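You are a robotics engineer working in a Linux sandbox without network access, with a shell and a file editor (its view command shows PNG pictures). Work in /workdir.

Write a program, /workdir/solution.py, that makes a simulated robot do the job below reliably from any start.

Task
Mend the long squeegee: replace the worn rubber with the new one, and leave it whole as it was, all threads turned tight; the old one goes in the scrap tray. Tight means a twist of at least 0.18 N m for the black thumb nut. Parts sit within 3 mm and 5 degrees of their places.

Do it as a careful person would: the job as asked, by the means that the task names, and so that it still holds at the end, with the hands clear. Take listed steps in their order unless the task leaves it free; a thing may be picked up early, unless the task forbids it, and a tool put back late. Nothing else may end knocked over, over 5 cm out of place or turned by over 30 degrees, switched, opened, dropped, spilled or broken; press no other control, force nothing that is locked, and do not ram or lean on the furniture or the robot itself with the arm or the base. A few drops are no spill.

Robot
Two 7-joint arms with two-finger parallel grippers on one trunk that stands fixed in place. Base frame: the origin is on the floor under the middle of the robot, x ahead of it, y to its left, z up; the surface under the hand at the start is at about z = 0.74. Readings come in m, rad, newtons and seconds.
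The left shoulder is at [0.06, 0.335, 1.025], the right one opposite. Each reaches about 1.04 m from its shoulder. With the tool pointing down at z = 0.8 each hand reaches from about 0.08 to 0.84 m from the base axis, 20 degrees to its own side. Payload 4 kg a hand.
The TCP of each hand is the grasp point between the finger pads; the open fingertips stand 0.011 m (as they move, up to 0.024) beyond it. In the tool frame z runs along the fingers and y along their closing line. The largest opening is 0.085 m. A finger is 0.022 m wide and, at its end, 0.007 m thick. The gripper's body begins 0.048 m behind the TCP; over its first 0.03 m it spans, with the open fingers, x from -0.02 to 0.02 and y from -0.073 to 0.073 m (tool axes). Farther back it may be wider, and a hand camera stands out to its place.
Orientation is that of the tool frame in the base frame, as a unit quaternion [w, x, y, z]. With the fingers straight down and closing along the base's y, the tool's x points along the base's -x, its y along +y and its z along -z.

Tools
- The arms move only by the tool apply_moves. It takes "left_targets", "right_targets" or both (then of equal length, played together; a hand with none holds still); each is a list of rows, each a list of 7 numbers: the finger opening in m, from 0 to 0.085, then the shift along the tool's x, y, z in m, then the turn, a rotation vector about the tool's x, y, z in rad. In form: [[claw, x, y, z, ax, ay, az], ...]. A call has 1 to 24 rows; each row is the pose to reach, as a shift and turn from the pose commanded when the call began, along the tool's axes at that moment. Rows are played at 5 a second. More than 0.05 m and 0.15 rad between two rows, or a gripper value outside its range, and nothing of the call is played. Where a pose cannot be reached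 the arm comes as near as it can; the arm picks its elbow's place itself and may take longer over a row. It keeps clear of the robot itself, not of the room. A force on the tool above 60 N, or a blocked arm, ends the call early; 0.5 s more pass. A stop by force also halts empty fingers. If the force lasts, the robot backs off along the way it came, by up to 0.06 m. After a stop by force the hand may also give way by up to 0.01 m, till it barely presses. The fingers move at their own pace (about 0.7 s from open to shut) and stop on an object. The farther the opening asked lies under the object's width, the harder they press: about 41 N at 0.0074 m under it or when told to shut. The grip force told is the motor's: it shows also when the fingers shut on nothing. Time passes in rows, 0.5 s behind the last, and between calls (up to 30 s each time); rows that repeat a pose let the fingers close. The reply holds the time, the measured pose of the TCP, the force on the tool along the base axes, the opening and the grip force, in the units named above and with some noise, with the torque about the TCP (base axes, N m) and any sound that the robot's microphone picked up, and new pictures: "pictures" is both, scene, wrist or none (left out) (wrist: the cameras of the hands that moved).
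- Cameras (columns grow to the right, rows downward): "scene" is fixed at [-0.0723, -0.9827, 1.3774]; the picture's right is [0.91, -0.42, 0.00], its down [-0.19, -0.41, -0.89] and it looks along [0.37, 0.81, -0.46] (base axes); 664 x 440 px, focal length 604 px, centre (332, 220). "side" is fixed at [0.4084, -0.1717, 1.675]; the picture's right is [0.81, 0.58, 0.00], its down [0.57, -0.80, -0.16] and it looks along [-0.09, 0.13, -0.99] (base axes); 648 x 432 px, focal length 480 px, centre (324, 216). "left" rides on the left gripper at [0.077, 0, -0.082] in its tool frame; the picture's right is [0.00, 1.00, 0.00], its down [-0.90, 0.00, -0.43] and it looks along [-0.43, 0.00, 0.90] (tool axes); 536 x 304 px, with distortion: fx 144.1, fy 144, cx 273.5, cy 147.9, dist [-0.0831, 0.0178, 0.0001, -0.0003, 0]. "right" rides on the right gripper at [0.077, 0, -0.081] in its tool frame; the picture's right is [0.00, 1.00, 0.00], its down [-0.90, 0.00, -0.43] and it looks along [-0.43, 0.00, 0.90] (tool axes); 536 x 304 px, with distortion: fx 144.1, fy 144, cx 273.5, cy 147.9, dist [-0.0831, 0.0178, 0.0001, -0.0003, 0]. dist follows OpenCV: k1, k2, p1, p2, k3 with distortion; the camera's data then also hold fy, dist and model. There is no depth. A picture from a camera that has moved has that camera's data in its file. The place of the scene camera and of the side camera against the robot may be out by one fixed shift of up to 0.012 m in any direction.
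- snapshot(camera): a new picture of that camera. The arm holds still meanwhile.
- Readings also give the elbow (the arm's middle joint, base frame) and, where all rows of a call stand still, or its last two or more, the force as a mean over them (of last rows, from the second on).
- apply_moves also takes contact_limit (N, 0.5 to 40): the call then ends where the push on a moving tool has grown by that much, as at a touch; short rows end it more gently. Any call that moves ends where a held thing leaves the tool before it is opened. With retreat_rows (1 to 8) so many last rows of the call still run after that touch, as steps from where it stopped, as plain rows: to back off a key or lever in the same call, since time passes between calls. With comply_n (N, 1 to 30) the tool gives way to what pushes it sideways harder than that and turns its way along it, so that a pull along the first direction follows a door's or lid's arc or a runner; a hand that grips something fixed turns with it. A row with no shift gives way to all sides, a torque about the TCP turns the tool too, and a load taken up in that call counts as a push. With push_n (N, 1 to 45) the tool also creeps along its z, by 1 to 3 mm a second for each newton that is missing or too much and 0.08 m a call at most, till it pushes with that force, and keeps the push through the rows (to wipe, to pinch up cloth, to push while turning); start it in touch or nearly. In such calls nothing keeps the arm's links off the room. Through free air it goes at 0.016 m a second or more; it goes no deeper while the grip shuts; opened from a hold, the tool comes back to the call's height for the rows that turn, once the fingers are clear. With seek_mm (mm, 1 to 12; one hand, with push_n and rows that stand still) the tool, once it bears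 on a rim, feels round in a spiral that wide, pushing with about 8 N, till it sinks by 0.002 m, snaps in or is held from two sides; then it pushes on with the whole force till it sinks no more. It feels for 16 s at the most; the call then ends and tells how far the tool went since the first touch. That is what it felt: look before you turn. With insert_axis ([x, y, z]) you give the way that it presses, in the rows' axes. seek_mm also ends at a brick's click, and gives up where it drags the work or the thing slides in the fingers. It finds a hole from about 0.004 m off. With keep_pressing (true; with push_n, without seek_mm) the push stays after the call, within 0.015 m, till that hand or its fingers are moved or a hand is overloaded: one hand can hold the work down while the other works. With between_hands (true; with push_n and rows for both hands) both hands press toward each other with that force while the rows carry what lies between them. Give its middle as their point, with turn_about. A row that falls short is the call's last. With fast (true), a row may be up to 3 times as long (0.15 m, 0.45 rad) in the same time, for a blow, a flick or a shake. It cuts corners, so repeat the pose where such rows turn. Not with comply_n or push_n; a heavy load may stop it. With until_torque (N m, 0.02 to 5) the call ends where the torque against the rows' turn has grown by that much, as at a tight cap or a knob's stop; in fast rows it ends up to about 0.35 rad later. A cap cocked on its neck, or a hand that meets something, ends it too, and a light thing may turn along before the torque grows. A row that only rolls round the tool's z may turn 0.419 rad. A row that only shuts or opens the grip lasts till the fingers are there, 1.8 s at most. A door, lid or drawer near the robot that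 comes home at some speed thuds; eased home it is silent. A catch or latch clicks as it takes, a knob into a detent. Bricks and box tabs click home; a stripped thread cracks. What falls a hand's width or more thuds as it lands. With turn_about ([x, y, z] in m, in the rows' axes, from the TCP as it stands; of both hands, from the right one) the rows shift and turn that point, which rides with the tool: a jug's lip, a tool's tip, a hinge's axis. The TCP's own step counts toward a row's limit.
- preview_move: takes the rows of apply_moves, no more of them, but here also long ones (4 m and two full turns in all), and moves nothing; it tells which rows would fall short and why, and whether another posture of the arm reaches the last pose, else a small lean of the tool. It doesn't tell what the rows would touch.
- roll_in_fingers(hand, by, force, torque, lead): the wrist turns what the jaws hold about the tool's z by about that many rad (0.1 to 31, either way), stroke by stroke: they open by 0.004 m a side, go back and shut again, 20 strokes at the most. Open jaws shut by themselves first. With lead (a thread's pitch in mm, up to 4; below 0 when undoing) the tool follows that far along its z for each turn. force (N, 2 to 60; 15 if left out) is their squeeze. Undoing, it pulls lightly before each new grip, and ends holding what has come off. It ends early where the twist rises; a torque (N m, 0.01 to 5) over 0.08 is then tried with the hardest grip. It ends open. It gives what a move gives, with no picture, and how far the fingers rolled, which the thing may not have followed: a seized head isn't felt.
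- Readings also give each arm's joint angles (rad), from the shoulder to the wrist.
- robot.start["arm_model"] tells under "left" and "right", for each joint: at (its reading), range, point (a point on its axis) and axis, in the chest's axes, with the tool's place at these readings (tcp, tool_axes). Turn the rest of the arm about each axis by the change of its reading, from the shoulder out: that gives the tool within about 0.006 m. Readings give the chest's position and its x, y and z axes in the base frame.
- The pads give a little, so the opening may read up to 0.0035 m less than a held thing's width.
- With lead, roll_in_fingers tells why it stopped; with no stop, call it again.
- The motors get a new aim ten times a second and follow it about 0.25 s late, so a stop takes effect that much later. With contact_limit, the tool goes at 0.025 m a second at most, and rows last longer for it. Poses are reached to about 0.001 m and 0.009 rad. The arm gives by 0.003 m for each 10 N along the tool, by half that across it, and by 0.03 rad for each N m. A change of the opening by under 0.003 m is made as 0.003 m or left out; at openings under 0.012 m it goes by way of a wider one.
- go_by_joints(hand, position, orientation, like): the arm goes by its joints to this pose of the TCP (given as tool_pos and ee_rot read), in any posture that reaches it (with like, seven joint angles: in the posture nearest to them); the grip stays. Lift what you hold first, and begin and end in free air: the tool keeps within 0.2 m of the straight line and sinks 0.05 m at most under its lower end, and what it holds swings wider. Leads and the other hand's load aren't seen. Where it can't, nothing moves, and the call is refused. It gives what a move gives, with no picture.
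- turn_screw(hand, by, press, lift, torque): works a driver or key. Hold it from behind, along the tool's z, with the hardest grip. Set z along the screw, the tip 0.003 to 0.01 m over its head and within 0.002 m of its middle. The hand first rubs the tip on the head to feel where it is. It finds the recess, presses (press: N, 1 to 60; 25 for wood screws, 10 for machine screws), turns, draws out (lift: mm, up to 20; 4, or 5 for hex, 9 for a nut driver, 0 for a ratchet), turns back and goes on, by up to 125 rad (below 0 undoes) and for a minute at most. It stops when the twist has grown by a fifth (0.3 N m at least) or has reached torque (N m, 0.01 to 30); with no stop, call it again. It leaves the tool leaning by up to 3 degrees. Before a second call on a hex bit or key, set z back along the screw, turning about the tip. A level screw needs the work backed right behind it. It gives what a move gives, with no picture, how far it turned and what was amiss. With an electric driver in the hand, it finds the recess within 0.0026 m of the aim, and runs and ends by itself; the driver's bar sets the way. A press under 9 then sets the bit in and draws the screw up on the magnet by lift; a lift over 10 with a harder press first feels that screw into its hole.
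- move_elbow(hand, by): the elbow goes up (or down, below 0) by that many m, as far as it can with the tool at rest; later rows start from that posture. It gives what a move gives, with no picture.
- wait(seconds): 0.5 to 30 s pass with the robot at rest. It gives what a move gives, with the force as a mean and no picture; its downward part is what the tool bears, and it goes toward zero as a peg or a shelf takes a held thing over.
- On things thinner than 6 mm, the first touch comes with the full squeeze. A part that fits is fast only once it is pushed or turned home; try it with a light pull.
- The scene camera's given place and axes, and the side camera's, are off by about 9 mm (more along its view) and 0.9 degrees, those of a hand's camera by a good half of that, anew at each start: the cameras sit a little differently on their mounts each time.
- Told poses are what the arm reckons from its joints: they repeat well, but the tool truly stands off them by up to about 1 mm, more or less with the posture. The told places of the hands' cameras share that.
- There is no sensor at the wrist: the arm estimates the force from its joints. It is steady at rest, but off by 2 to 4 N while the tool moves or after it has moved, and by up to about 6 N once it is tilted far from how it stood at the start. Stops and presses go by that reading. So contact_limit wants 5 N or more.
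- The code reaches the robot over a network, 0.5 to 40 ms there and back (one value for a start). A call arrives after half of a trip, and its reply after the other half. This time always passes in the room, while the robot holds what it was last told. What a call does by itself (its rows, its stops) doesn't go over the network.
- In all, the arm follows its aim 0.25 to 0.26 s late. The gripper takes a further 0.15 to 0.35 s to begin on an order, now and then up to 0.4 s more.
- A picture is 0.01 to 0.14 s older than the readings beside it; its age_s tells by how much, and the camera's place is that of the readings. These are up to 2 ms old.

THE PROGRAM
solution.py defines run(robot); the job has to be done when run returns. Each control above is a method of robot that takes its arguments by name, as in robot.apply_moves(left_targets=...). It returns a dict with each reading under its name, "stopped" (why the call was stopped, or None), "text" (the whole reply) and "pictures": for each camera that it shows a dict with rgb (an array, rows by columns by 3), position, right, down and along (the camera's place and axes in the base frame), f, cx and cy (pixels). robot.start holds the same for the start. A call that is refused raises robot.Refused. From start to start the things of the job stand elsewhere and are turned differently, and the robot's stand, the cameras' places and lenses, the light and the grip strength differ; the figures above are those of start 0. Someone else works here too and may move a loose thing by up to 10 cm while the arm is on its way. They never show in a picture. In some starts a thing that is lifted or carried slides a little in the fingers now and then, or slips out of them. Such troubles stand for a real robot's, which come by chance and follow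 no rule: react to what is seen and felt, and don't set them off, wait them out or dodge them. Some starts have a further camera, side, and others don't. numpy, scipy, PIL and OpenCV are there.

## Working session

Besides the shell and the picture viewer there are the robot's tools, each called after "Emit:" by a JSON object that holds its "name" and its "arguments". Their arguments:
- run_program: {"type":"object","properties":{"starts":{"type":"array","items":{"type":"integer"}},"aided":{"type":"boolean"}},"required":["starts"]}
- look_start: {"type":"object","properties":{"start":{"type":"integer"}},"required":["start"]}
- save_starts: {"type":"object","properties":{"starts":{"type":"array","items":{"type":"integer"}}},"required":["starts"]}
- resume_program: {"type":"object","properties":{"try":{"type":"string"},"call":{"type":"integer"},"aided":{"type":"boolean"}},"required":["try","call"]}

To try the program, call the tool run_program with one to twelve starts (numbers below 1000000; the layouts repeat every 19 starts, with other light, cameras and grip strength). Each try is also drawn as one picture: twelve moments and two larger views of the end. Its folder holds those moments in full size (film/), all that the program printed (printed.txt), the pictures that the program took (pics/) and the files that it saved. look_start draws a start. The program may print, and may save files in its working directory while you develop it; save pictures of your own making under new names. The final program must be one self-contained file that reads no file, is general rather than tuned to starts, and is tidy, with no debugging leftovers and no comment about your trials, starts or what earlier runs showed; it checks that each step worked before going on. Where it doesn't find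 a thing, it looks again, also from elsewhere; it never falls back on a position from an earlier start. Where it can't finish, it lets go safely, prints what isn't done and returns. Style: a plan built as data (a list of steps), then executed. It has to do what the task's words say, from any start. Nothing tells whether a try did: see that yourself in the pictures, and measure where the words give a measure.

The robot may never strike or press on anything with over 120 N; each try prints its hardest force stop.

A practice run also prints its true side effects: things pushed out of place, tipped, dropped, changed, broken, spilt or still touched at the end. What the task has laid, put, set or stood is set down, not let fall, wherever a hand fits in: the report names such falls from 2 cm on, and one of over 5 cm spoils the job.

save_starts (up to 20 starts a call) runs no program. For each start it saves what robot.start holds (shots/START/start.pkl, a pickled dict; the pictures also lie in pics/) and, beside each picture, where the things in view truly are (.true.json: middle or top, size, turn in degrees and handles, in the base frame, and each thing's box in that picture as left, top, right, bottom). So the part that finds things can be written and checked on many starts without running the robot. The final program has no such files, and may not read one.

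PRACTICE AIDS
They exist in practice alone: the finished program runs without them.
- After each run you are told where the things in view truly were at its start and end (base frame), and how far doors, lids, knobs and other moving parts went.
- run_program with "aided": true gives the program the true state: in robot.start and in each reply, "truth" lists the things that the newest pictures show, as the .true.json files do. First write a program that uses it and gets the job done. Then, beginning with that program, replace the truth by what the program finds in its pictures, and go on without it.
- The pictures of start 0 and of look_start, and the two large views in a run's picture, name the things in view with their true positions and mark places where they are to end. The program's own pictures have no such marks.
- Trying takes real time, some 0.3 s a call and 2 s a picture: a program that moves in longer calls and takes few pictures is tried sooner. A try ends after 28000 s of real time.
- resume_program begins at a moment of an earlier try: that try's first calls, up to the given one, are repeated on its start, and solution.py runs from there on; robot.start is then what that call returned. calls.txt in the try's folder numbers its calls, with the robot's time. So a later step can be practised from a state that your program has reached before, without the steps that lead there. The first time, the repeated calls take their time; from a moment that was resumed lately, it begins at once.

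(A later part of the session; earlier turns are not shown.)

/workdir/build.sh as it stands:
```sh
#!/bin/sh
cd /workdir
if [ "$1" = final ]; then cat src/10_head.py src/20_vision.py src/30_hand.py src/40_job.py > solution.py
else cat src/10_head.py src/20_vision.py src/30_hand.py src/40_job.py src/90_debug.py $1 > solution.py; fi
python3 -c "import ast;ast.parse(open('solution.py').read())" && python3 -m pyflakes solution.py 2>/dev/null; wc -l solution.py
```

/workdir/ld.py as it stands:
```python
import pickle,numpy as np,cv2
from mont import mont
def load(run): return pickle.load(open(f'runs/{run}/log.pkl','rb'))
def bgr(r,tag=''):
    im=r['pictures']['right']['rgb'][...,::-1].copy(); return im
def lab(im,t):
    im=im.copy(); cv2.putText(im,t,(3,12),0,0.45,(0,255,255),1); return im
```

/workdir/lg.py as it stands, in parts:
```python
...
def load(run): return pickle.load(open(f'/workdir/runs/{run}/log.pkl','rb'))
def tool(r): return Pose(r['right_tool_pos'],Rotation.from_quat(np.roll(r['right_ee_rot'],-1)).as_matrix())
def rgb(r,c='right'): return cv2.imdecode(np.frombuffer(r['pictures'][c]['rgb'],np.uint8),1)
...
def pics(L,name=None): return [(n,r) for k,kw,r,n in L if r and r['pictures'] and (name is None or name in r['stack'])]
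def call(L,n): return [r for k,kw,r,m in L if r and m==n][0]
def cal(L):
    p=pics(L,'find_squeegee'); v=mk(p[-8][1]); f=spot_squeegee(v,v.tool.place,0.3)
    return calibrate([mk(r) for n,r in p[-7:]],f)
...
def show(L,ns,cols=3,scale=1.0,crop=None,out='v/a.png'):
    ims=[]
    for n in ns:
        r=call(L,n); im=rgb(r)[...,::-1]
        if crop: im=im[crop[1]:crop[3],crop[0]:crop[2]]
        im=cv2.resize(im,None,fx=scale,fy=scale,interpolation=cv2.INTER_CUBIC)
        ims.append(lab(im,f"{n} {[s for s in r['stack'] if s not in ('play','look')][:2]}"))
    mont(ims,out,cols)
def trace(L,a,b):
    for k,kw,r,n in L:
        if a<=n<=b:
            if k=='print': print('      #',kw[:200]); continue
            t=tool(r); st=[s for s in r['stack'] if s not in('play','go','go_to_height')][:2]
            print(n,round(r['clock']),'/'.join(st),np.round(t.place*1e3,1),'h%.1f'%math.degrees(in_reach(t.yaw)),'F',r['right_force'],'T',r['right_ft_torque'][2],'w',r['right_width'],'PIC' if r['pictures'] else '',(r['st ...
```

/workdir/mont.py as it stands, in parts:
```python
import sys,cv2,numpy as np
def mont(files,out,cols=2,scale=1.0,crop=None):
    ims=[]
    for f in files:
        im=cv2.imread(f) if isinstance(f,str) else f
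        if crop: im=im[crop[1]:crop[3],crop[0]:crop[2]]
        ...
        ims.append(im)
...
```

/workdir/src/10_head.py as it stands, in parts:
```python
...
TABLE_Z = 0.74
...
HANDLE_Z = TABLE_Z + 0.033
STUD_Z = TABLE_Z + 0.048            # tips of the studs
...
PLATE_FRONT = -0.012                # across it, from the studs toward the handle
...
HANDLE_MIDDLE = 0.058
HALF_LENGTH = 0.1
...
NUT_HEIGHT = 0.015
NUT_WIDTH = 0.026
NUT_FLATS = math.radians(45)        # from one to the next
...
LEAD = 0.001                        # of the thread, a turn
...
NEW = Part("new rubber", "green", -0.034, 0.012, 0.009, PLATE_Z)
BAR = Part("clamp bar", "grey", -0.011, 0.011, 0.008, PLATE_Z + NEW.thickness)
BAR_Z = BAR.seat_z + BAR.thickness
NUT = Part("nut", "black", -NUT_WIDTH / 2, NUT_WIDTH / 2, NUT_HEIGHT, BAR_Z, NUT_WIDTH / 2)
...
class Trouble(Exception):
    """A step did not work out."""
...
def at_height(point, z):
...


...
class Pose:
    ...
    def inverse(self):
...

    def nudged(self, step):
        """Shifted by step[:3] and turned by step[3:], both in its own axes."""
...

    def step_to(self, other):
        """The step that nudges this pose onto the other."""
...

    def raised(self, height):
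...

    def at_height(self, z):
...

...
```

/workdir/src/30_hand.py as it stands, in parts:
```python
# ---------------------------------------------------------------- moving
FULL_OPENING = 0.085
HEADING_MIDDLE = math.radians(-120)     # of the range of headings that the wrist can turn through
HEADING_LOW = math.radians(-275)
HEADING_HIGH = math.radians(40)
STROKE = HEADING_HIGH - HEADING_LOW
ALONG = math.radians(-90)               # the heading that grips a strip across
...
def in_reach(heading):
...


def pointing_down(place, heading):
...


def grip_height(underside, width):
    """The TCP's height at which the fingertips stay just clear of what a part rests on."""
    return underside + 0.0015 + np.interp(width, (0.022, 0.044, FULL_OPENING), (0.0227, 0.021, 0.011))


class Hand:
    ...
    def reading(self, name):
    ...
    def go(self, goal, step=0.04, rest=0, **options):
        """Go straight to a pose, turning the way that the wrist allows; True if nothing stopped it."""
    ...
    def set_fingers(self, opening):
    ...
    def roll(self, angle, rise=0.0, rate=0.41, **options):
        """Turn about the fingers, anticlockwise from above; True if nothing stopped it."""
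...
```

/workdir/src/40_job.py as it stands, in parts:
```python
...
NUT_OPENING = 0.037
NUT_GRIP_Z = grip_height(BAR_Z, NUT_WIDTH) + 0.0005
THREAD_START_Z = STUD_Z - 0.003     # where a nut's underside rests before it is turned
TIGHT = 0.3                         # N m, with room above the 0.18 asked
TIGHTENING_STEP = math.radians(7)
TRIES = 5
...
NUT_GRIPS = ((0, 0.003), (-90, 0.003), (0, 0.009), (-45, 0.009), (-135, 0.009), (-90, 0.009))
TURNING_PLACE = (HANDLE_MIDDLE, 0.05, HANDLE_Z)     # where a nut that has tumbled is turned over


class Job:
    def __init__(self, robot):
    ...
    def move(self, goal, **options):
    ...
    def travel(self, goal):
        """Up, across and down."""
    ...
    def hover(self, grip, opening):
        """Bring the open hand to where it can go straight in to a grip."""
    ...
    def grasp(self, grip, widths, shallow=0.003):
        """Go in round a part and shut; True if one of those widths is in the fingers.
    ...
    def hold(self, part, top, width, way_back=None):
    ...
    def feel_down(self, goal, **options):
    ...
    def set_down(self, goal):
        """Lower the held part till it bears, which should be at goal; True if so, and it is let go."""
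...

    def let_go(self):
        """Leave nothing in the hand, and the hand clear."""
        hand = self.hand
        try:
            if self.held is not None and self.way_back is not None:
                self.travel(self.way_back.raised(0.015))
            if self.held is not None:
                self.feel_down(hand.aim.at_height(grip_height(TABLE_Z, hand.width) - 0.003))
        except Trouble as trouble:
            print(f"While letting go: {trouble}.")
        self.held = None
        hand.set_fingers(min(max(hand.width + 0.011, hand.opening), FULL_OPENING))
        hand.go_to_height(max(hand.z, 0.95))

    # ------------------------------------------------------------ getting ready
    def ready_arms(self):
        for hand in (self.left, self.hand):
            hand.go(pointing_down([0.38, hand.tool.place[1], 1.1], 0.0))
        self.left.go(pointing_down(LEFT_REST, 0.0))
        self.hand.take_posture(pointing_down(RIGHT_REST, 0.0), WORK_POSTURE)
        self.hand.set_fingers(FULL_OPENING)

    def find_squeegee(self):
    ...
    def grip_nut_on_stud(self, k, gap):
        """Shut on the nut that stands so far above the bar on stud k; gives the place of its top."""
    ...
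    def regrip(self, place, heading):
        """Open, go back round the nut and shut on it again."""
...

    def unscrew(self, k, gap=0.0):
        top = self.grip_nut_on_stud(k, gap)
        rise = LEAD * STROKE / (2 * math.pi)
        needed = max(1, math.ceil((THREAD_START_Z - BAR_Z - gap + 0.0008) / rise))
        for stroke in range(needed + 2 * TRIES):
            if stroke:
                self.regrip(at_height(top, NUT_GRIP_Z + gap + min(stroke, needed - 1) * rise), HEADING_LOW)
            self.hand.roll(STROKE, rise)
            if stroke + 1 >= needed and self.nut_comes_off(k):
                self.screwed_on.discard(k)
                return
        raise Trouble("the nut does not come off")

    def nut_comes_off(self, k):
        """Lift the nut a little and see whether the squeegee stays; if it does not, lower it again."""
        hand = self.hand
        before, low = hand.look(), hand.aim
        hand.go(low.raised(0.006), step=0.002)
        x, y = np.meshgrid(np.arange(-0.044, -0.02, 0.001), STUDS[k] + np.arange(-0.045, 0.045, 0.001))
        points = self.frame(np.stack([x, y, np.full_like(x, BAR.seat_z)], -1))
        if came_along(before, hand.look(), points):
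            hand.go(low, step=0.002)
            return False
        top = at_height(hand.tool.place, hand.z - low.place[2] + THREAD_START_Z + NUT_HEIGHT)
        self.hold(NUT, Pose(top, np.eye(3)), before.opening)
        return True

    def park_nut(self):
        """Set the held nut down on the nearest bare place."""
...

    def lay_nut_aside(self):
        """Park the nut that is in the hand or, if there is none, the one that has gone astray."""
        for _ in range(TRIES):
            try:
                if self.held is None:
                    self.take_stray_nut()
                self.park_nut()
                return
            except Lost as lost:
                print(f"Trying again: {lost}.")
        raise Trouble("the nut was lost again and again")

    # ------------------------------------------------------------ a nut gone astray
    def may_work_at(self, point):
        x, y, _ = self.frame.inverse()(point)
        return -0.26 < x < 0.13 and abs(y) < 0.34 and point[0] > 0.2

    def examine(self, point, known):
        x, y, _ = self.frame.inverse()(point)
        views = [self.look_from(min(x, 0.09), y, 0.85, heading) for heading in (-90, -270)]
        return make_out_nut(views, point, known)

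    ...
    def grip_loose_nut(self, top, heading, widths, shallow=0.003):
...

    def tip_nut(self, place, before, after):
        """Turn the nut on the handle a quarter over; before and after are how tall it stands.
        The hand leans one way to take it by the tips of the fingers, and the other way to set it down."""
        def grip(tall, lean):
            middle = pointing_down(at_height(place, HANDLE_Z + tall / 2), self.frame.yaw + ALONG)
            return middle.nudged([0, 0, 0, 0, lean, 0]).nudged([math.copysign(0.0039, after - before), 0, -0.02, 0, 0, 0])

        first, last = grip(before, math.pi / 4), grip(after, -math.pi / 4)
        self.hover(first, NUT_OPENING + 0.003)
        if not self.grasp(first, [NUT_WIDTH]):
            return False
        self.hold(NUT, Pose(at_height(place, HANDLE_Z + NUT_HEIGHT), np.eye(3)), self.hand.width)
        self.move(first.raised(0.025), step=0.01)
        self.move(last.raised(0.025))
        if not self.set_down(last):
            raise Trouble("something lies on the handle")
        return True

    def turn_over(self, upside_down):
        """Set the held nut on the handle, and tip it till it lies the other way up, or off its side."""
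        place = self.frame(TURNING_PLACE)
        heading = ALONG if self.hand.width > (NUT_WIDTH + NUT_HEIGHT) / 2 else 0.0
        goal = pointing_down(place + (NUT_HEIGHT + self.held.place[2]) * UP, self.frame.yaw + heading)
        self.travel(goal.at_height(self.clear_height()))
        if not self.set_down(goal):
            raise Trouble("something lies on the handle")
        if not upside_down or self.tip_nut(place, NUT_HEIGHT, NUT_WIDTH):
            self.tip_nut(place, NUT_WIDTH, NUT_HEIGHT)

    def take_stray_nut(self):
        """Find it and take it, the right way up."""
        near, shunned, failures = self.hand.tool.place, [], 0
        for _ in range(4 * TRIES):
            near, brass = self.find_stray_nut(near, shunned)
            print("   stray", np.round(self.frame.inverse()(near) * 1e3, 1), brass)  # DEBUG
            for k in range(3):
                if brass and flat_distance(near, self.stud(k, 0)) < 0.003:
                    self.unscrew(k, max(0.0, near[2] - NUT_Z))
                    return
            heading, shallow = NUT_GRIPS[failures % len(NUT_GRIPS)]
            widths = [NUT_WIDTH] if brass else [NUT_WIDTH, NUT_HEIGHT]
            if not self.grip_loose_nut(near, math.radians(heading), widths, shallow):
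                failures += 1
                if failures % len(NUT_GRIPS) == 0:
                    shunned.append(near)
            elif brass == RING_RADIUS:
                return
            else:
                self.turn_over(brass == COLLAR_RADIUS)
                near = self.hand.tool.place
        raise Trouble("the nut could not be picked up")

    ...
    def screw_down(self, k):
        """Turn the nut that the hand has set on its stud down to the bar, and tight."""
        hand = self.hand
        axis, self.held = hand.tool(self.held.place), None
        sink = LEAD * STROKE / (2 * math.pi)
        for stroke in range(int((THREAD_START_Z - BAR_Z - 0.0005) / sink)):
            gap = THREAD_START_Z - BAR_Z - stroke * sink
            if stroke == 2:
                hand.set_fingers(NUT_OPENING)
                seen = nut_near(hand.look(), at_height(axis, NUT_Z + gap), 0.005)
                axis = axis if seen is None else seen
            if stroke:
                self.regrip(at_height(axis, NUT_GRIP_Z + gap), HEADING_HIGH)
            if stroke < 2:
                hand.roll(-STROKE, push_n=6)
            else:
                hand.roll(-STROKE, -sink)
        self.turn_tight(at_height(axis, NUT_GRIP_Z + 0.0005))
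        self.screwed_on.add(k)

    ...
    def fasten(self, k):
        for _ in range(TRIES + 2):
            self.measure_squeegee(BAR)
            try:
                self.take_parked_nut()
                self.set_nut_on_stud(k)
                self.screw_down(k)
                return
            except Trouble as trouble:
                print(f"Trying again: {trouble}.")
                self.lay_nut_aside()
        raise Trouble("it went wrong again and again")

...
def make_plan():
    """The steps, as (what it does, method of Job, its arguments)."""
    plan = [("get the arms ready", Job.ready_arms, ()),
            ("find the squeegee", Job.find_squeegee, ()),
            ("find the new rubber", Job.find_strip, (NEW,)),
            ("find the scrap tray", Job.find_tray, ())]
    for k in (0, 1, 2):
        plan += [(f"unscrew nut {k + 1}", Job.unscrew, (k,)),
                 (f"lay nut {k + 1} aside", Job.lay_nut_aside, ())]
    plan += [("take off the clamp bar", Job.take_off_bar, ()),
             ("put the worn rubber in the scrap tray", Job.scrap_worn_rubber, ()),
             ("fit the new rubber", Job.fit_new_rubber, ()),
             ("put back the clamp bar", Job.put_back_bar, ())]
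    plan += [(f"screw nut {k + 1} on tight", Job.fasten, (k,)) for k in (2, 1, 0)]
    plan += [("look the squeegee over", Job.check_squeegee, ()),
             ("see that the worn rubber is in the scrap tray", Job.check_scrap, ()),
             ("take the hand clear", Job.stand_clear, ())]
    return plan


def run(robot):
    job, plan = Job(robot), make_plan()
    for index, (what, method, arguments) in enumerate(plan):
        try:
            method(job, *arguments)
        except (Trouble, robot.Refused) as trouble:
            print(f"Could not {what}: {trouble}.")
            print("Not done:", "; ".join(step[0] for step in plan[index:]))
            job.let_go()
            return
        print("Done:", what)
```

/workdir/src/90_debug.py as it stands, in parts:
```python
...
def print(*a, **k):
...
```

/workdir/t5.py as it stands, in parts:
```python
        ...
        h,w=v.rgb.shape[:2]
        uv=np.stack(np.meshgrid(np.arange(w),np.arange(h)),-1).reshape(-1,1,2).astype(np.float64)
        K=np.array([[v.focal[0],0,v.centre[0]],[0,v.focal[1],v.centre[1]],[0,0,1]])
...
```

```bash
cd /workdir; for s in 21 23 26 29 33 36 39 40; do echo "== $s"; grep -a -v -E '^\.\.\.|Done:|^\[.$|Not done|tight with' runs/022_start$s/printed.txt | cut -c1-210 | head -22; done
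```

```text
== 21
[91 173s]    DROP nut [-55. -92. 823.] 0.0
[92 173s] Trying again: the nut slipped out of the fingers.
[100 188s]    stray [-30.7 -80.6 785.7] 0.0055
[251 480s]    DROP nut [-52.  87. 823.] 0.0
[252 481s] Trying again: the nut slipped out of the fingers.
[260 495s]    stray [-28.3  79.5 786.2] 0.0055
[339 602s]    DROP new rubber [-53. 142. 816.] 0.0
[340 603s] Trying again: the new rubber slipped out of the fingers.
[387 661s]    the clamp bar missed the studs at 0.0174
[388 679s]    ! apply_moves ['feel_round', 'lay_on_studs', 'carry_strip'] None [('the right tool went since the first touch', [0.0002, 0.0002, -0.0003])]
[411 705s]    DROP nut [-79. 101. 803.] 0.0
[412 706s] Trying again: the nut slipped out of the fingers.
[420 722s]    stray [-82.6  98.3 754.8] 0.0055
[527 931s]    ! apply_moves ['feel_round', 'set_nut_on_stud', 'fasten'] None [('the right tool went since the first touch', [0.0007, -0.0007, -0.0029])]
== 23
[88 168s]    DROP nut [ -10. -133.  824.] 0.0
[89 168s] Trying again: the nut slipped out of the fingers.
[97 182s]    stray [ -49.6 -119.7  754.3] 0.009
[138 239s]    ! apply_moves ['go', 'move', 'tip_nut'] None [('right hand out of reach, approached as far as the arm can', 'row 13 (row 13: joint 6 at its end (1 is at the shoulder); short by 0.001 m and 0.07 ra
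[139 241s]    ! apply_moves ['go', 'feel_down', 'feel_down'] None [('right hand out of reach, approached as far as the arm can', 'row 3 (row 3: joint 6 at its end (1 is at the shoulder); short by 0.004 m and 0.
[139 241s] Could not lay nut 1 aside: the right hand fell short of [0.489 0.056 0.805].
[143 247s]    ! apply_moves ['go', 'go_to_height', 'let_go'] None [('right hand out of reach, approached as far as the arm can', 'row 2 (row 2: joint 6 at its end (1 is at the shoulder); short by 0.029 m and 0.
Traceback (most recent call last):
  File "solution.py", line 1477, in run
    method(job, *arguments)
    ~~~~~~^^^^^^^^^^^^^^^^^
  File "solution.py", line 1240, in lay_nut_aside
    self.take_stray_nut()
    ~~~~~~~~~~~~~~~~~~~^^
  File "solution.py", line 1335, in take_stray_nut
    self.turn_over(brass == COLLAR_RADIUS)
    ~~~~~~~~~~~~~~^^^^^^^^^^^^^^^^^^^^^^^^
  File "solution.py", line 1313, in turn_over
    if not upside_down or self.tip_nut(place, NUT_HEIGHT, NUT_WIDTH):
                          ~~~~~~~~~~~~^^^^^^^^^^^^^^^^^^^^^^^^^^^^^^
  File "solution.py", line 1301, in tip_nut
    if not self.set_down(last):
== 26
[237 470s]    DROP clamp bar [ 58.   0. 816.] 0.0
[238 471s] Trying again: the clamp bar slipped out of the fingers.
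[461 691s] Could not take off the clamp bar: the clamp bar could not be picked up.
['Could not take off the clamp bar: the clamp bar could not be picked up.']
== 29
[240 468s]    DROP clamp bar [ 59.  -0. 816.] 0.0
[241 469s] Trying again: the clamp bar slipped out of the fingers.
[478 732s] Could not take off the clamp bar: the clamp bar could not be picked up.
['Could not take off the clamp bar: the clamp bar could not be picked up.']
== 33
[413 746s]    DROP nut [-27.   9. 822.] 0.0
[414 747s] Trying again: the nut slipped out of the fingers.
[461 853s]    stray [-43.5  19.4 750.7] None
[509 958s]    stray [-41.9  16.2 746.9] None
[557 1060s]    stray [-45.1  12.7 760.1] None
[567 1079s]    ! apply_moves ['go', 'go_to_height', 'rise'] stopped in row 2 (right hand): the held thing left the tool; the commanded pose is now the measured one []
[568 1080s] Trying again: the nut slipped out of the fingers.
[610 1177s] Could not screw nut 2 on tight: the nut is nowhere to be seen.
['Could not screw nut 2 on tight: the nut is nowhere to be seen.']
== 36
[77 154s] Could not unscrew nut 1: the nut is not between the fingers.
['Could not unscrew nut 1: the nut is not between the fingers.']
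== 39
[150 303s]    DROP nut [-54.  20. 824.] 0.0
[151 304s] Trying again: the nut slipped out of the fingers.
[159 318s]    stray [-29.3  10.8 785.8] 0.0055
[245 483s]    DROP nut [ -9. 133. 823.] 0.0
[246 483s] Trying again: the nut slipped out of the fingers.
[262 518s]    stray [ -4.4  94.1 793.7] 0.0055
[275 546s]    stray [ -4.2  94.2 793.5] 0.0055
[318 604s]    DROP clamp bar [ 58.   0. 817.] 0.0
[319 605s] Trying again: the clamp bar slipped out of the fingers.
[523 884s] Could not take off the clamp bar: the clamp bar could not be picked up.
['Could not take off the clamp bar: the clamp bar could not be picked up.']
== 40
[213 446s]    DROP nut [-54.  91. 824.] 0.0
[214 447s] Trying again: the nut slipped out of the fingers.
[261 558s]    stray [-45.   21.1 758.1] None
[310 668s] Could not lay nut 3 aside: the nut is nowhere to be seen.
['Could not lay nut 3 aside: the nut is nowhere to be seen.']
```

```bash
cd /workdir && cat > t24.py <<'E'
from lg import *
L=load('022_start36')
trace(L,58,80)
for n,r in pics(L)[-4:]:
    print(n,[(x['centre'],x['tilt']) for x in r['truth'] if 'nut' in x['name']])
show(L,[n for n,r in pics(L)][-4:],cols=2,scale=1.0)
E
python3 t24.py | cut -c1-200
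```

```text
58 107 _my_play/roll [ 430.7 -130.   806.4] h40.1 F [0.0, -1.6, -2.7] T -0.01 w 0.0256  
59 108 _my_play/set_fingers [ 430.1 -128.8  807. ] h40.1 F [1.5, 0.5, -0.1] T -0.08 w 0.0372  
60 113 _my_play/roll [ 430.3 -128.8  807.1] h-275.3 F [-0.1, -1.1, 0.3] T -0.11 w 0.0372  
61 114 _my_play/regrip [ 430.1 -129.1  807. ] h-275.1 F [0.0, -1.1, 0.4] T -0.1 w 0.0372  
62 115 _my_play/set_fingers [ 430.2 -129.1  807.2] h-275.1 F [0.4, -1.3, 0.4] T -0.12 w 0.0256  
63 120 _my_play/roll [ 430.7 -130.3  806.8] h40.1 F [1.6, -0.7, -3.7] T -0.08 w 0.0256  
64 121 _my_play/set_fingers [ 430.1 -128.9  808.2] h40.1 F [0.7, 1.6, -1.5] T -0.09 w 0.0372  
65 126 _my_play/roll [ 430.1 -130.1  807. ] h-274.9 F [0.7, 1.6, 0.5] T 0.0 w 0.0372  
66 128 _my_play/regrip [ 430.1 -129.1  808.1] h-274.9 F [0.9, 1.7, -0.1] T 0.02 w 0.0372  
67 129 _my_play/set_fingers [ 430.1 -129.1  808.2] h-274.9 F [1.0, 2.0, 0.1] T 0.01 w 0.0256  
68 134 _my_play/roll [ 430.7 -130.1  808. ] h40.1 F [-0.6, -1.0, -1.0] T -0.04 w 0.0252  
69 135 _my_play/set_fingers [ 430.2 -128.8  809.1] h40.2 F [1.1, 1.4, 0.4] T 0.02 w 0.0367  
70 139 _my_play/roll [ 430.3 -128.3  808.7] h-274.9 F [1.2, 0.4, -0.7] T -0.01 w 0.0367  
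71 140 _my_play/regrip [ 430.3 -128.7  808.5] h-275.1 F [0.7, 0.6, -0.7] T -0.08 w 0.0367  
72 141 _my_play/set_fingers [ 430.4 -128.7  808.7] h-275.1 F [0.3, 0.3, -0.3] T -0.02 w 0.0252  
73 146 _my_play/roll [ 431.9 -129.   811.4] h39.9 F [1.5, 1.3, 2.3] T -0.11 w 0.0248  
74 147 _my_play/set_fingers [ 430.  -129.   809.1] h39.9 F [1.5, -0.4, -1.1] T 0.12 w 0.0376  
75 152 _my_play/roll [ 430.  -128.5  810.2] h-275.3 F [-1.0, 0.5, -0.3] T 0.06 w 0.0376  
76 153 _my_play/regrip [ 430.2 -128.8  809. ] h-274.9 F [-0.1, 1.5, 0.5] T 0.03 w 0.0376  
77 154 _my_play/set_fingers [ 430.1 -128.8  808.9] h-274.9 F [-0.4, 1.2, 0.3] T 0.01 w 0.0056  
      # Could not unscrew nut 1: the nut is not between the fingers.
      # Not done: unscrew nut 1; lay nut 1 aside; unscrew nut 2; lay nut 2 aside; unscrew nut 3; lay nut 3 aside; take off the clamp bar; put the worn rubber in the scrap tray; fit the new rubber; put
78 155 _my_play/set_fingers [ 430.2 -128.9  808.9] h-274.9 F [-0.3, 1.5, 0.4] T 0.03 w 0.0168  
79 156 _my_play/let_go [ 429.8 -129.   950.4] h-274.9 F [1.4, -0.6, -2.0] T 0.0 w 0.0168  
25 [([0.43, 0.01, 0.786], 0), ([0.43, -0.06, 0.786], 0), ([0.43, -0.13, 0.786], 0)]
29 [([0.43, 0.01, 0.786], 0), ([0.43, -0.06, 0.786], 0), ([0.43, -0.13, 0.786], 0)]
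32 [([0.43, 0.01, 0.786], 0), ([0.43, -0.06, 0.786], 0), ([0.43, -0.13, 0.786], 0)]
37 [([0.43, 0.01, 0.786], 0), ([0.43, -0.06, 0.786], 0), ([0.43, -0.13, 0.786], 0)]
```

View /workdir/v/a.png

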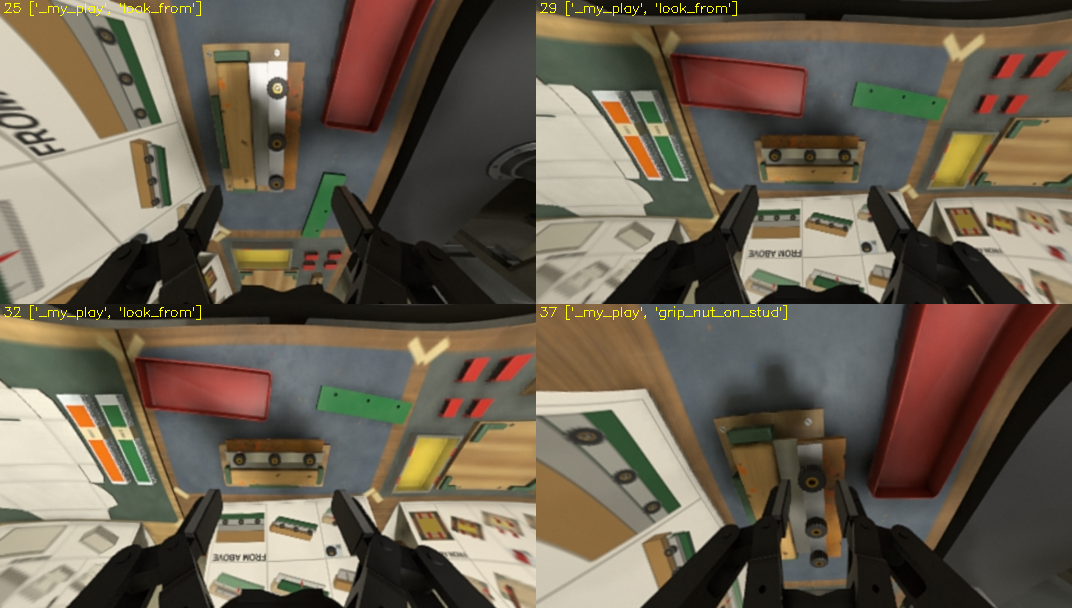

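```bash
cd /workdir && cat > t25.py <<'E'
from lg import *
import os
rows=[]
for run in sorted(os.listdir('runs')):
    if run[:3] not in('014','015','016','022') or not os.path.exists(f'runs/{run}/log.pkl'): continue
    L=[e for e in load(run) if e[2]]
    seq=[]; prev=None
    for i,(k,kw,r,n) in enumerate(L):
        if 'unscrew' in r['stack'] and 'roll' in r['stack'] and 'regrip' not in r['stack']:
            b=L[i-1][2]; d=(tool(r).place-tool(b).place)*1e3
            seq.append((n,d,r['right_width'],r['right_force']))
        elif 'unscrew' not in r['stack'] and seq:
            rows.append((run,seq)); seq=[]
    if seq: rows.append((run,seq))
import collections
print(collections.Counter(len(s) for _,s in rows))
for j in range(8):
    z=np.array([s[j][1][2] for _,s in rows if len(s)>j]); xy=np.array([np.linalg.norm(s[j][1][:2]) for _,s in rows if len(s)>j]); w=np.array([s[j][2] for _,s in rows if len(s)>j])*1e3
    print(j+1,'dz',np.round(np.percentile(z,[0,5,50,95,100]),1),'xy',np.round(np.percentile(xy,[0,50,95,100]),1),'w',np.round(np.percentile(w,[0,50,100]),1))
for run,s in rows:
    if len(s)>=7 and (s[6][1][2]>1.6 or run[-2:]=='36'): print(run,s[0][0],[round(e[1][2],1) for e in s],[round(np.linalg.norm(e[1][:2]),1) for e in s])
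E
python3 t25.py | sed 's/np.float64//g' | cut -c1-220
```

```text
Counter({8: 105, 7: 1})
1 dz [0.1 0.3 0.7 1.2 1.5] xy [0.  0.4 1.  1.3] w [25.5 25.6 25.7]
2 dz [0.  0.2 0.7 1.2 1.5] xy [0.  0.5 1.1 2. ] w [25.5 25.6 25.7]
3 dz [-0.1  0.1  0.6  1.1  1.3] xy [0.  0.4 1.1 1.5] w [25.5 25.6 25.7]
4 dz [0.  0.2 0.7 1.2 1.4] xy [0.1 0.5 1.  1.7] w [25.2 25.6 25.7]
5 dz [-0.4  0.1  0.7  1.3  1.5] xy [0.  0.5 1.  1.4] w [25.2 25.6 25.7]
6 dz [-0.2  0.2  0.6  1.3  1.4] xy [0.  0.4 1.2 1.5] w [24.  25.6 25.7]
7 dz [0.3 0.5 1.1 2.  2.9] xy [0.  0.5 1.  1.5] w [24.  25.5 25.9]
8 dz [-0.2  0.4  1.2  2.5  2.8] xy [0.  0.6 1.2 1.8] w [23.9 25.5 26. ]
014_start21 178 [(1.0), (1.1), (0.9), (0.9), (1.2), (1.0), (1.6), (0.7)] [(0.2), (0.6), (0.1), (0.5), (1.0), (0.2), (0.3), (0.3)]
014_start22 176 [(0.7), (0.3), (0.7), (0.5), (0.9), (0.8), (1.8), (0.8)] [(0.6), (0.4), (0.3), (0.4), (0.4), (0.3), (0.6), (0.9)]
014_start25 179 [(0.5), (0.4), (0.4), (0.5), (0.6), (0.2), (1.7), (0.7)] [(0.2), (0.5), (0.8), (0.2), (0.2), (0.4), (0.7), (1.1)]
014_start26 125 [(0.8), (0.5), (0.6), (0.7), (0.7), (0.7), (1.8), (0.6)] [(0.4), (0.9), (0.6), (0.5), (0.6), (0.5), (0.5), (1.1)]
014_start29 111 [(1.2), (0.6), (1.1), (1.2), (0.7), (1.1), (1.9), (0.6)] [(0.0), (0.4), (0.1), (0.5), (0.3), (0.3), (0.3), (0.5)]
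015_start21 102 [(0.8), (1.0), (0.9), (1.1), (0.9), (1.3), (1.6), (1.3)] [(0.1), (0.8), (0.3), (0.3), (1.0), (0.9), (0.7), (0.8)]
015_start22 50 [(0.5), (0.9), (0.5), (0.5), (0.4), (0.9), (1.8), (2.8)] [(0.8), (0.4), (0.4), (0.7), (0.3), (0.4), (0.3), (0.7)]
015_start22 213 [(0.6), (0.3), (0.8), (0.8), (0.6), (0.6), (2.1), (0.6)] [(0.3), (0.2), (0.5), (0.4), (0.2), (0.0), (0.7), (0.0)]
015_start28 140 [(0.6), (0.1), (-0.1), (0.2), (0.1), (0.4), (2.9), (1.7)] [(0.5), (0.4), (0.7), (0.4), (0.2), (0.4), (0.7), (0.7)]
016_start36 53 [(0.6), (0.7), (1.0), (0.1), (0.1), (0.1), (1.0), (1.9)] [(0.3), (0.9), (0.8), (0.5), (0.8), (0.8), (1.3), (1.1)]
016_start36 113 [(0.1), (0.6), (0.3), (0.3), (0.6), (0.6), (2.4), (0.9)] [(0.4), (1.3), (0.8), (0.6), (0.3), (0.8), (0.4), (0.9)]
016_start36 172 [(0.4), (0.8), (0.0), (0.0), (-0.1), (0.6), (0.9), (1.9)] [(0.5), (0.8), (0.9), (0.9), (0.6), (1.2), (0.3), (0.6)]
016_start37 50 [(1.1), (0.7), (0.6), (1.0), (0.8), (0.6), (2.7), (0.4)] [(0.9), (0.8), (0.3), (0.4), (0.2), (0.2), (0.9), (0.2)]
016_start39 102 [(1.0), (0.4), (0.6), (0.4), (0.4), (0.7), (1.8), (1.6)] [(0.3), (0.9), (0.1), (0.7), (0.6), (0.2), (0.6), (0.1)]
022_start33 48 [(0.6), (0.8), (1.0), (0.7), (0.9), (1.1), (1.7), (1.7)] [(0.6), (0.0), (0.3), (0.5), (0.3), (0.8), (1.0), (0.1)]
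022_start36 43 [(0.6), (0.4), (0.1), (0.3), (-0.4), (-0.2), (2.7)] [(1.2), (0.8), (1.4), (0.9), (1.3), (1.2), (1.5)]
022_start40 111 [(0.5), (0.6), (0.2), (0.3), (0.6), (0.6), (2.9), (-0.2)] [(0.3), (1.2), (0.4), (1.2), (0.8), (0.6), (1.0), (1.0)]
```

```bash
cd /workdir && cat > t26.py <<'E'
from lg import *
import os
tot=[]
for run in sorted(os.listdir('runs')):
    if run[:3] not in('014','016') or not os.path.exists(f'runs/{run}/log.pkl'): continue
    L=[e for e in load(run) if e[2]]
    acc=0
    for i,(k,kw,r,n) in enumerate(L):
        if 'screw_down' in r['stack']:
            if 'roll' in r['stack'] and 'regrip' not in r['stack']:
                want=sum([kw['right_targets'][-1][6]])
                a=in_reach(tool(L[i-1][2]).yaw)-in_reach(tool(r).yaw)
                acc+=a/2/math.pi
        elif acc: tot.append(acc); acc=0
print(np.round(np.sort(tot),2))
E
python3 t26.py; python3 - <<'E'
import sys; sys.path.insert(0,'/workdir')
import os; os.chdir('/workdir')
exec(open('t25.py').read().split('import collections')[0])
print(sorted((round(float(s[6][1][2]),1),round(float(s[7][1][2]),1)) for _,s in rows if len(s)==8))
E
```

```text
[6.04 6.05 6.06 6.07 6.07 6.07 6.07 6.07 6.07 6.07 6.08 6.08 6.08 6.08 6.08 6.08 6.08 6.08 6.08 6.08 6.08 6.08 6.09 6.09 6.09 6.09 6.09 6.09 6.1  6.1  6.1  6.1  6.1  6.1  6.1  6.1  6.1  6.1  6.1
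 6.1  6.1  6.1  6.1  6.11 6.11 6.11 6.11 6.11 6.11 6.11 6.11 6.11 6.11 6.12 6.12 6.12 6.12 6.12 6.13 6.13 6.14 6.14 6.14 6.17 6.21 6.52]
[(0.3, 1.2), (0.5, 0.4), (0.5, 0.5), (0.5, 1.2), (0.5, 2.4), (0.5, 2.4), (0.5, 2.5), (0.6, 0.9), (0.6, 1.4), (0.6, 2.0), (0.6, 2.5), (0.7, 0.9), (0.7, 1.2), (0.7, 1.4), (0.7, 1.5), (0.7, 2.2), (0.8, 0.1), (0.8, 0.7), (0.8, 0.8), (0.8, 0.9), (0.8, 1.2), (0.8, 1.2), (0.8, 1.9), (0.8, 2.2), (0.8, 2.8), (0.9, 0.3), (0.9, 0.5), (0.9, 0.5), (0.9, 0.7), (0.9, 0.9), (0.9, 0.9), (0.9, 0.9), (0.9, 1.0), (0.9, 1.1), (0.9, 1.3), (0.9, 1.3), (0.9, 1.4), (0.9, 1.4), (0.9, 1.8), (0.9, 1.9), (1.0, 0.4), (1.0, 0.8), (1.0, 0.8), (1.0, 0.9), (1.0, 1.4), (1.0, 1.9), (1.0, 2.1), (1.0, 2.2), (1.1, 0.5), (1.1, 0.9), (1.1, 1.3), (1.1, 1.6), (1.1, 1.9), (1.1, 2.5), (1.2, 0.3), (1.2, 0.4), (1.2, 0.4), (1.2, 0.7), (1.2, 0.8), (1.2, 0.9), (1.2, 1.3), (1.2, 1.4), (1.2, 1.4), (1.2, 1.9), (1.2, 2.0), (1.3, 0.2), (1.3, 0.6), (1.3, 0.6), (1.3, 1.2), (1.3, 1.2), (1.3, 1.3), (1.3, 1.6), (1.3, 1.6), (1.3, 2.3), (1.4, 0.6), (1.4, 0.6), (1.4, 0.6), (1.4, 0.9), (1.4, 1.1), (1.4, 1.1), (1.4, 1.2), (1.4, 1.6), (1.4, 2.6), (1.5, 0.5), (1.5, 0.6), (1.5, 0.6), (1.5, 1.1), (1.5, 1.2), (1.5, 1.6), (1.5, 2.7), (1.6, 0.7), (1.6, 0.8), (1.6, 1.3), (1.7, 0.7), (1.7, 1.7), (1.8, 0.6), (1.8, 0.8), (1.8, 1.6), (1.8, 2.8), (1.9, 0.6), (2.1, 0.6), (2.4, 0.9), (2.7, 0.4), (2.9, -0.2), (2.9, 1.7)]
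```

```bash
cd /workdir && cat > t27.py <<'E'
from lg import *
ims=[]
for run,a in (('022_start33',413),('022_start40',213)):
    L=load(run); mount,frame=cal(L); last=None
    for n,r in pics(L):
        if n<a: continue
        t=[(np.round(frame.inverse()(x['centre'])*1e3).tolist(),x['tilt']) for x in r['truth'] if 'nut' in x['name']]
        if t!=last and t: print(run[-2:],n,t)
        last=t or last
    for k,kw,r,n in L:
        if r and n>a and 'grasp' in r['stack'] and ('feel_down' in r['stack'] or 'set_fingers' in r['stack']):
            print('  ',n,np.round(frame.inverse()(tool(r).place)*1e3),round(math.degrees(in_reach(tool(r).yaw))),r['right_width'],bool(r['stopped']))
    ns=[n for n,r in pics(L) if n>a]
    for n in ns[:2]+ns[-1:]:
        ims.append(lab(rgb(call(L,n))[...,::-1].copy(),f'{run[-2:]} {n}'))
mont(ims,'v/a.png',3)
E
python3 t27.py | cut -c1-200 | head -70
```

```text
33 419 [([0.0, 69.0, 786.0], 0), ([-47.0, 16.0, 752.0], 90), ([-14.0, -166.0, 747.0], 0)]
33 473 [([-1.0, 69.0, 786.0], 0), ([-48.0, 16.0, 752.0], 90), ([-14.0, -166.0, 747.0], 0)]
33 573 [([0.0, 69.0, 786.0], 0), ([-34.0, -53.0, 747.0], 180), ([-14.0, -166.0, 747.0], 0)]
   467 [-45.  18. 794.] 0 0.0405 True
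   468 [-44.  18. 794.] 0 0.0405 True
   515 [-42.  16. 796.] -90 0.0405 True
   516 [-42.  16. 796.] -90 0.0405 True
   563 [-46.  12. 792.] 0 0.0405 True
   564 [-46.  11. 770.] 0 0.0405 False
   566 [-46.  11. 770.] 0 0.0153 False
   267 [-45.  21. 792.] 0 0.0395 True
   268 [-45.  21. 792.] 0 0.0395 True
```

View /workdir/v/a.png

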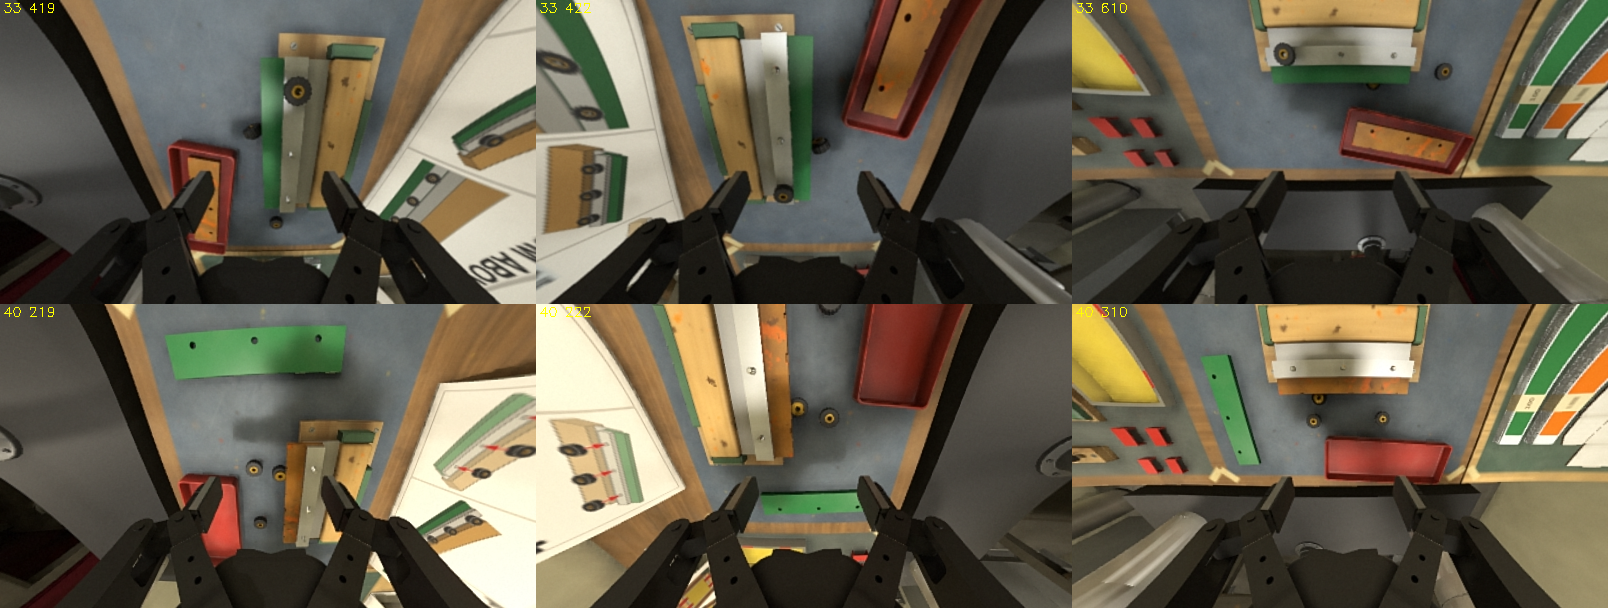

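```bash
cd /workdir && python3 - <<'E'
p='src/40_job.py'; s=open(p).read()
def cut(a,b,new):
    global s
    i=s.index(a); j=s.index(b,i); s=s[:i]+new+s[j:]
def rep(a,b):
    global s
    assert s.count(a)==1,(a,s.count(a)); s=s.replace(a,b)

rep('''TURNING_PLACE = (HANDLE_MIDDLE, 0.05, HANDLE_Z)     # where a nut that has tumbled is turned over
''','''TURNING_PLACE = (HANDLE_MIDDLE, 0.05, HANDLE_Z)     # where a nut that has tumbled is turned over
TIPPING_LEANS = np.radians([60, -30])               # of the hand, taking it there and setting it down
BESIDE_RUBBER = NEW.front - FINGER_WIDTH / 2 - 0.003    # the nearest that the fingers pass its edge
''')
rep('''THREAD_START_Z = STUD_Z - 0.003     # where a nut's underside rests before it is turned
''','''THREAD_START_Z = STUD_Z - 0.003     # where a nut's underside rests before it is turned
THREAD = THREAD_START_Z - BAR_Z     # how far it goes down from there
''')
cut('    def let_go(self):','    # ------------------------------------------------------------ getting ready','''    def lower_load(self):
        """When giving up: bring a held part down, if possible where it was taken."""
        if self.held is not None:
            if self.way_back is not None:
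                self.travel(self.way_back.raised(0.015))
            self.feel_down(self.hand.aim.at_height(grip_height(TABLE_Z, self.hand.width) - 0.003))

    def let_go(self):
        hand, self.held = self.hand, None
        hand.set_fingers(min(max(hand.width + 0.011, hand.opening), FULL_OPENING))
        hand.go(pointing_down(at_height(hand.tool.place, max(hand.z, 0.95)), hand.heading))

''')
cut('    def unscrew(self','    def nut_comes_off(','''    def unscrew(self, k, gap=0.0):
        """The first stroke is cut short so that the thread ends in the middle of the last one:
        the fingers are not to open while the nut is loose."""
        self.screwed_on.discard(k)
        top = self.grip_nut_on_stud(k, gap)
        turn = NUT_FLATS * round(2 * math.pi * (max(0.0, THREAD - gap) / LEAD + 0.5) / NUT_FLATS)
        needed = math.ceil(turn / STROKE - 0.01)
        for stroke in range(needed + 2 * TRIES):
            if stroke:
                self.regrip(at_height(top, NUT_GRIP_Z + min(gap, THREAD)), HEADING_LOW)
            angle = STROKE if stroke else turn - (needed - 1) * STROKE
            rise = LEAD * angle / (2 * math.pi)
            self.hand.roll(angle, rise)
            gap += rise
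            if stroke + 1 >= needed and self.nut_comes_off(k):
                return
        raise Trouble("the nut does not come off")

''')
cut('    def lay_nut_aside(self):','    # ------------------------------------------------------------ a nut gone astray','''    def lay_nut_aside(self, take):
        """Take a nut, unless it is in the hand, and park it, picking it up again wherever it is lost."""
        for _ in range(TRIES):
            try:
                if self.held is None:
                    take()
                self.park_nut()
                return
            except Lost as lost:
                print(f"Trying again: {lost}.")
                take = self.take_stray_nut
        raise Trouble("the nut was lost again and again")

    def take_off_nut(self, k):
        self.lay_nut_aside(lambda: self.unscrew(k))

''')
rep("for heading in (-90, -270)]\n        return make_out_nut","for heading in (-55, 35)]\n        return make_out_nut")
cut('    def tip_nut(self','    def turn_over(','''    def pull_out(self, y):
        """Draw a nut out from under the rubber's edge."""
        grip, out = (pointing_down(self.frame([x, y, grip_height(TABLE_Z, NUT_HEIGHT)]), self.frame.yaw)
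                     for x in (BESIDE_RUBBER, BESIDE_RUBBER - 0.022))
        self.hover(grip, NUT_OPENING + 0.006)
        if self.grasp(grip, np.linspace(NUT_HEIGHT, NUT_WIDTH + 0.002, 3)):
            self.move(out, step=0.005)
            self.hand.set_fingers(NUT_OPENING + 0.006)

    def tip_nut(self, place, heights):
        """Turn the nut on the handle a quarter over; heights is how tall it stands before and after.
        The hand leans one way to take it by the tips of the fingers, and the other way to set it down."""
        sines, cosines = np.sin(TIPPING_LEANS), np.cos(TIPPING_LEANS)
        room = np.array(heights) / 2 - np.abs(sines) * FINGER_WIDTH / 2 - 0.0006
        aside, deep = np.linalg.solve(np.column_stack([-sines, cosines]), room)
        first, last = (pointing_down(at_height(place, HANDLE_Z + height / 2), self.frame.yaw + ALONG)
                       .nudged([0, 0, 0, 0, lean, 0]).nudged([aside, 0, deep - FINGER_REACH, 0, 0, 0])
                       for height, lean in zip(heights, TIPPING_LEANS))
        self.hover(first, NUT_OPENING + 0.003)
        if not self.grasp(first, [NUT_WIDTH]):
            return False
        self.hold(NUT, Pose(at_height(place, HANDLE_Z + NUT_HEIGHT), np.eye(3)), self.hand.width)
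        self.move(first.raised(0.025), step=0.01)
        self.move(last.raised(0.025))
        if not self.set_down(last):
            raise Trouble("something lies on the handle")
        return True

''')
rep('''self.tip_nut(place, NUT_HEIGHT, NUT_WIDTH):
            self.tip_nut(place, NUT_WIDTH, NUT_HEIGHT)''','''self.tip_nut(place, (NUT_HEIGHT, NUT_WIDTH)):
            self.tip_nut(place, (NUT_WIDTH, NUT_HEIGHT))''')
rep('''            heading, shallow = NUT_GRIPS[failures % len(NUT_GRIPS)]
            widths = [NUT_WIDTH] if brass else [NUT_WIDTH, NUT_HEIGHT]
            if not self.grip_loose_nut(''','''            x, y, z = self.frame.inverse()(near)
            heading, shallow = NUT_GRIPS[failures % len(NUT_GRIPS)]
            widths = [NUT_WIDTH] if brass else [NUT_WIDTH, NUT_HEIGHT]
            if BESIDE_RUBBER - 0.003 < x < PLATE_FRONT and abs(y) < HALF_LENGTH + 0.01 and z < BAR.seat_z:
                self.pull_out(y)
            elif not self.grip_loose_nut(''')
rep('''        for stroke in range(int((THREAD_START_Z - BAR_Z - 0.0005) / sink)):
            gap = THREAD_START_Z - BAR_Z - stroke * sink''','''        for stroke in range(int((THREAD - 0.0005) / sink)):
            gap = THREAD - stroke * sink''')
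rep('''                print(f"Trying again: {trouble}.")
                self.lay_nut_aside()''','''                print(f"Trying again: {trouble}.")
                self.lay_nut_aside(self.take_stray_nut)''')
rep('''    for k in (0, 1, 2):
        plan += [(f"unscrew nut {k + 1}", Job.unscrew, (k,)),
                 (f"lay nut {k + 1} aside", Job.lay_nut_aside, ())]
''','''    plan += [(f"unscrew nut {k + 1} and lay it aside", Job.take_off_nut, (k,)) for k in (0, 1, 2)]
''')
s=s[:s.index('def run(robot):')]+'''def run(robot):
    def attempt(what, method, arguments):
        try:
            method(job, *arguments)
        except (Trouble, robot.Refused) as trouble:
            print(f"Could not {what}: {trouble}.")
            return False
        print("Done:", what)
        return True

    job, plan = Job(robot), make_plan()
    for index, step in enumerate(plan):
        if not attempt(*step):
            attempt("lower what the hand may hold", Job.lower_load, ())
            attempt("let go", Job.let_go, ())
            print("Not done:", "; ".join(what for what, _, _ in plan[index:]))
            return
'''
open(p,'w').write(s)
p='src/30_hand.py'; s=open(p).read()
rep('FULL_OPENING = 0.085\n','FULL_OPENING = 0.085\nFINGER_WIDTH = 0.022\nFINGER_REACH = 0.0227                   # of the tips beyond the TCP, when nearly shut\n')
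rep('(0.0227, 0.021, 0.011)','(FINGER_REACH, 0.021, 0.011)')
open(p,'w').write(s)
E
python3 - <<'E'
import numpy as np
for L in ([45,-45],[60,-30]):
  L=np.radians(L)
  for h in ((.015,.026),(.026,.015)):
    print(np.linalg.solve(np.column_stack([-np.sin(L),np.cos(L)]),np.array(h)/2-np.abs(np.sin(L))*.011-.0006))
E
cat > src/92_exp.py <<'E'


def _exp(robot):
    job = Job(robot); hand = job.hand
    job.ready_arms()
    for X, Y in ((.43, -.11), (.43, -.01), (.43, .09), (.48, -.11), (.48, -.01), (.48, .09), (.53, -.11), (.53, .09)):
        out = []
        for lean in TIPPING_LEANS:
            g = pointing_down([X + .058, Y + .05, .88], ALONG).nudged([0, 0, 0, 0, lean, 0]).nudged([0, 0, -.02, 0, 0, 0])
            hand.go(g)
            r = robot.preview_move(right_targets=[[0.04, *map(float, hand.aim.step_to(g.raised(-0.1)))]])
            out.append((hand.reading("joint angles"), r["text"][:160]))
        print(X, Y, out)
_real_run = _exp
E
./build.sh src/92_exp.py
```

```text
[0.00388909 0.00264716]
[-0.00388909  0.00264716]
[0.00572442 0.00466244]
[-0.00178872  0.0026493 ]
1573 solution.py
```

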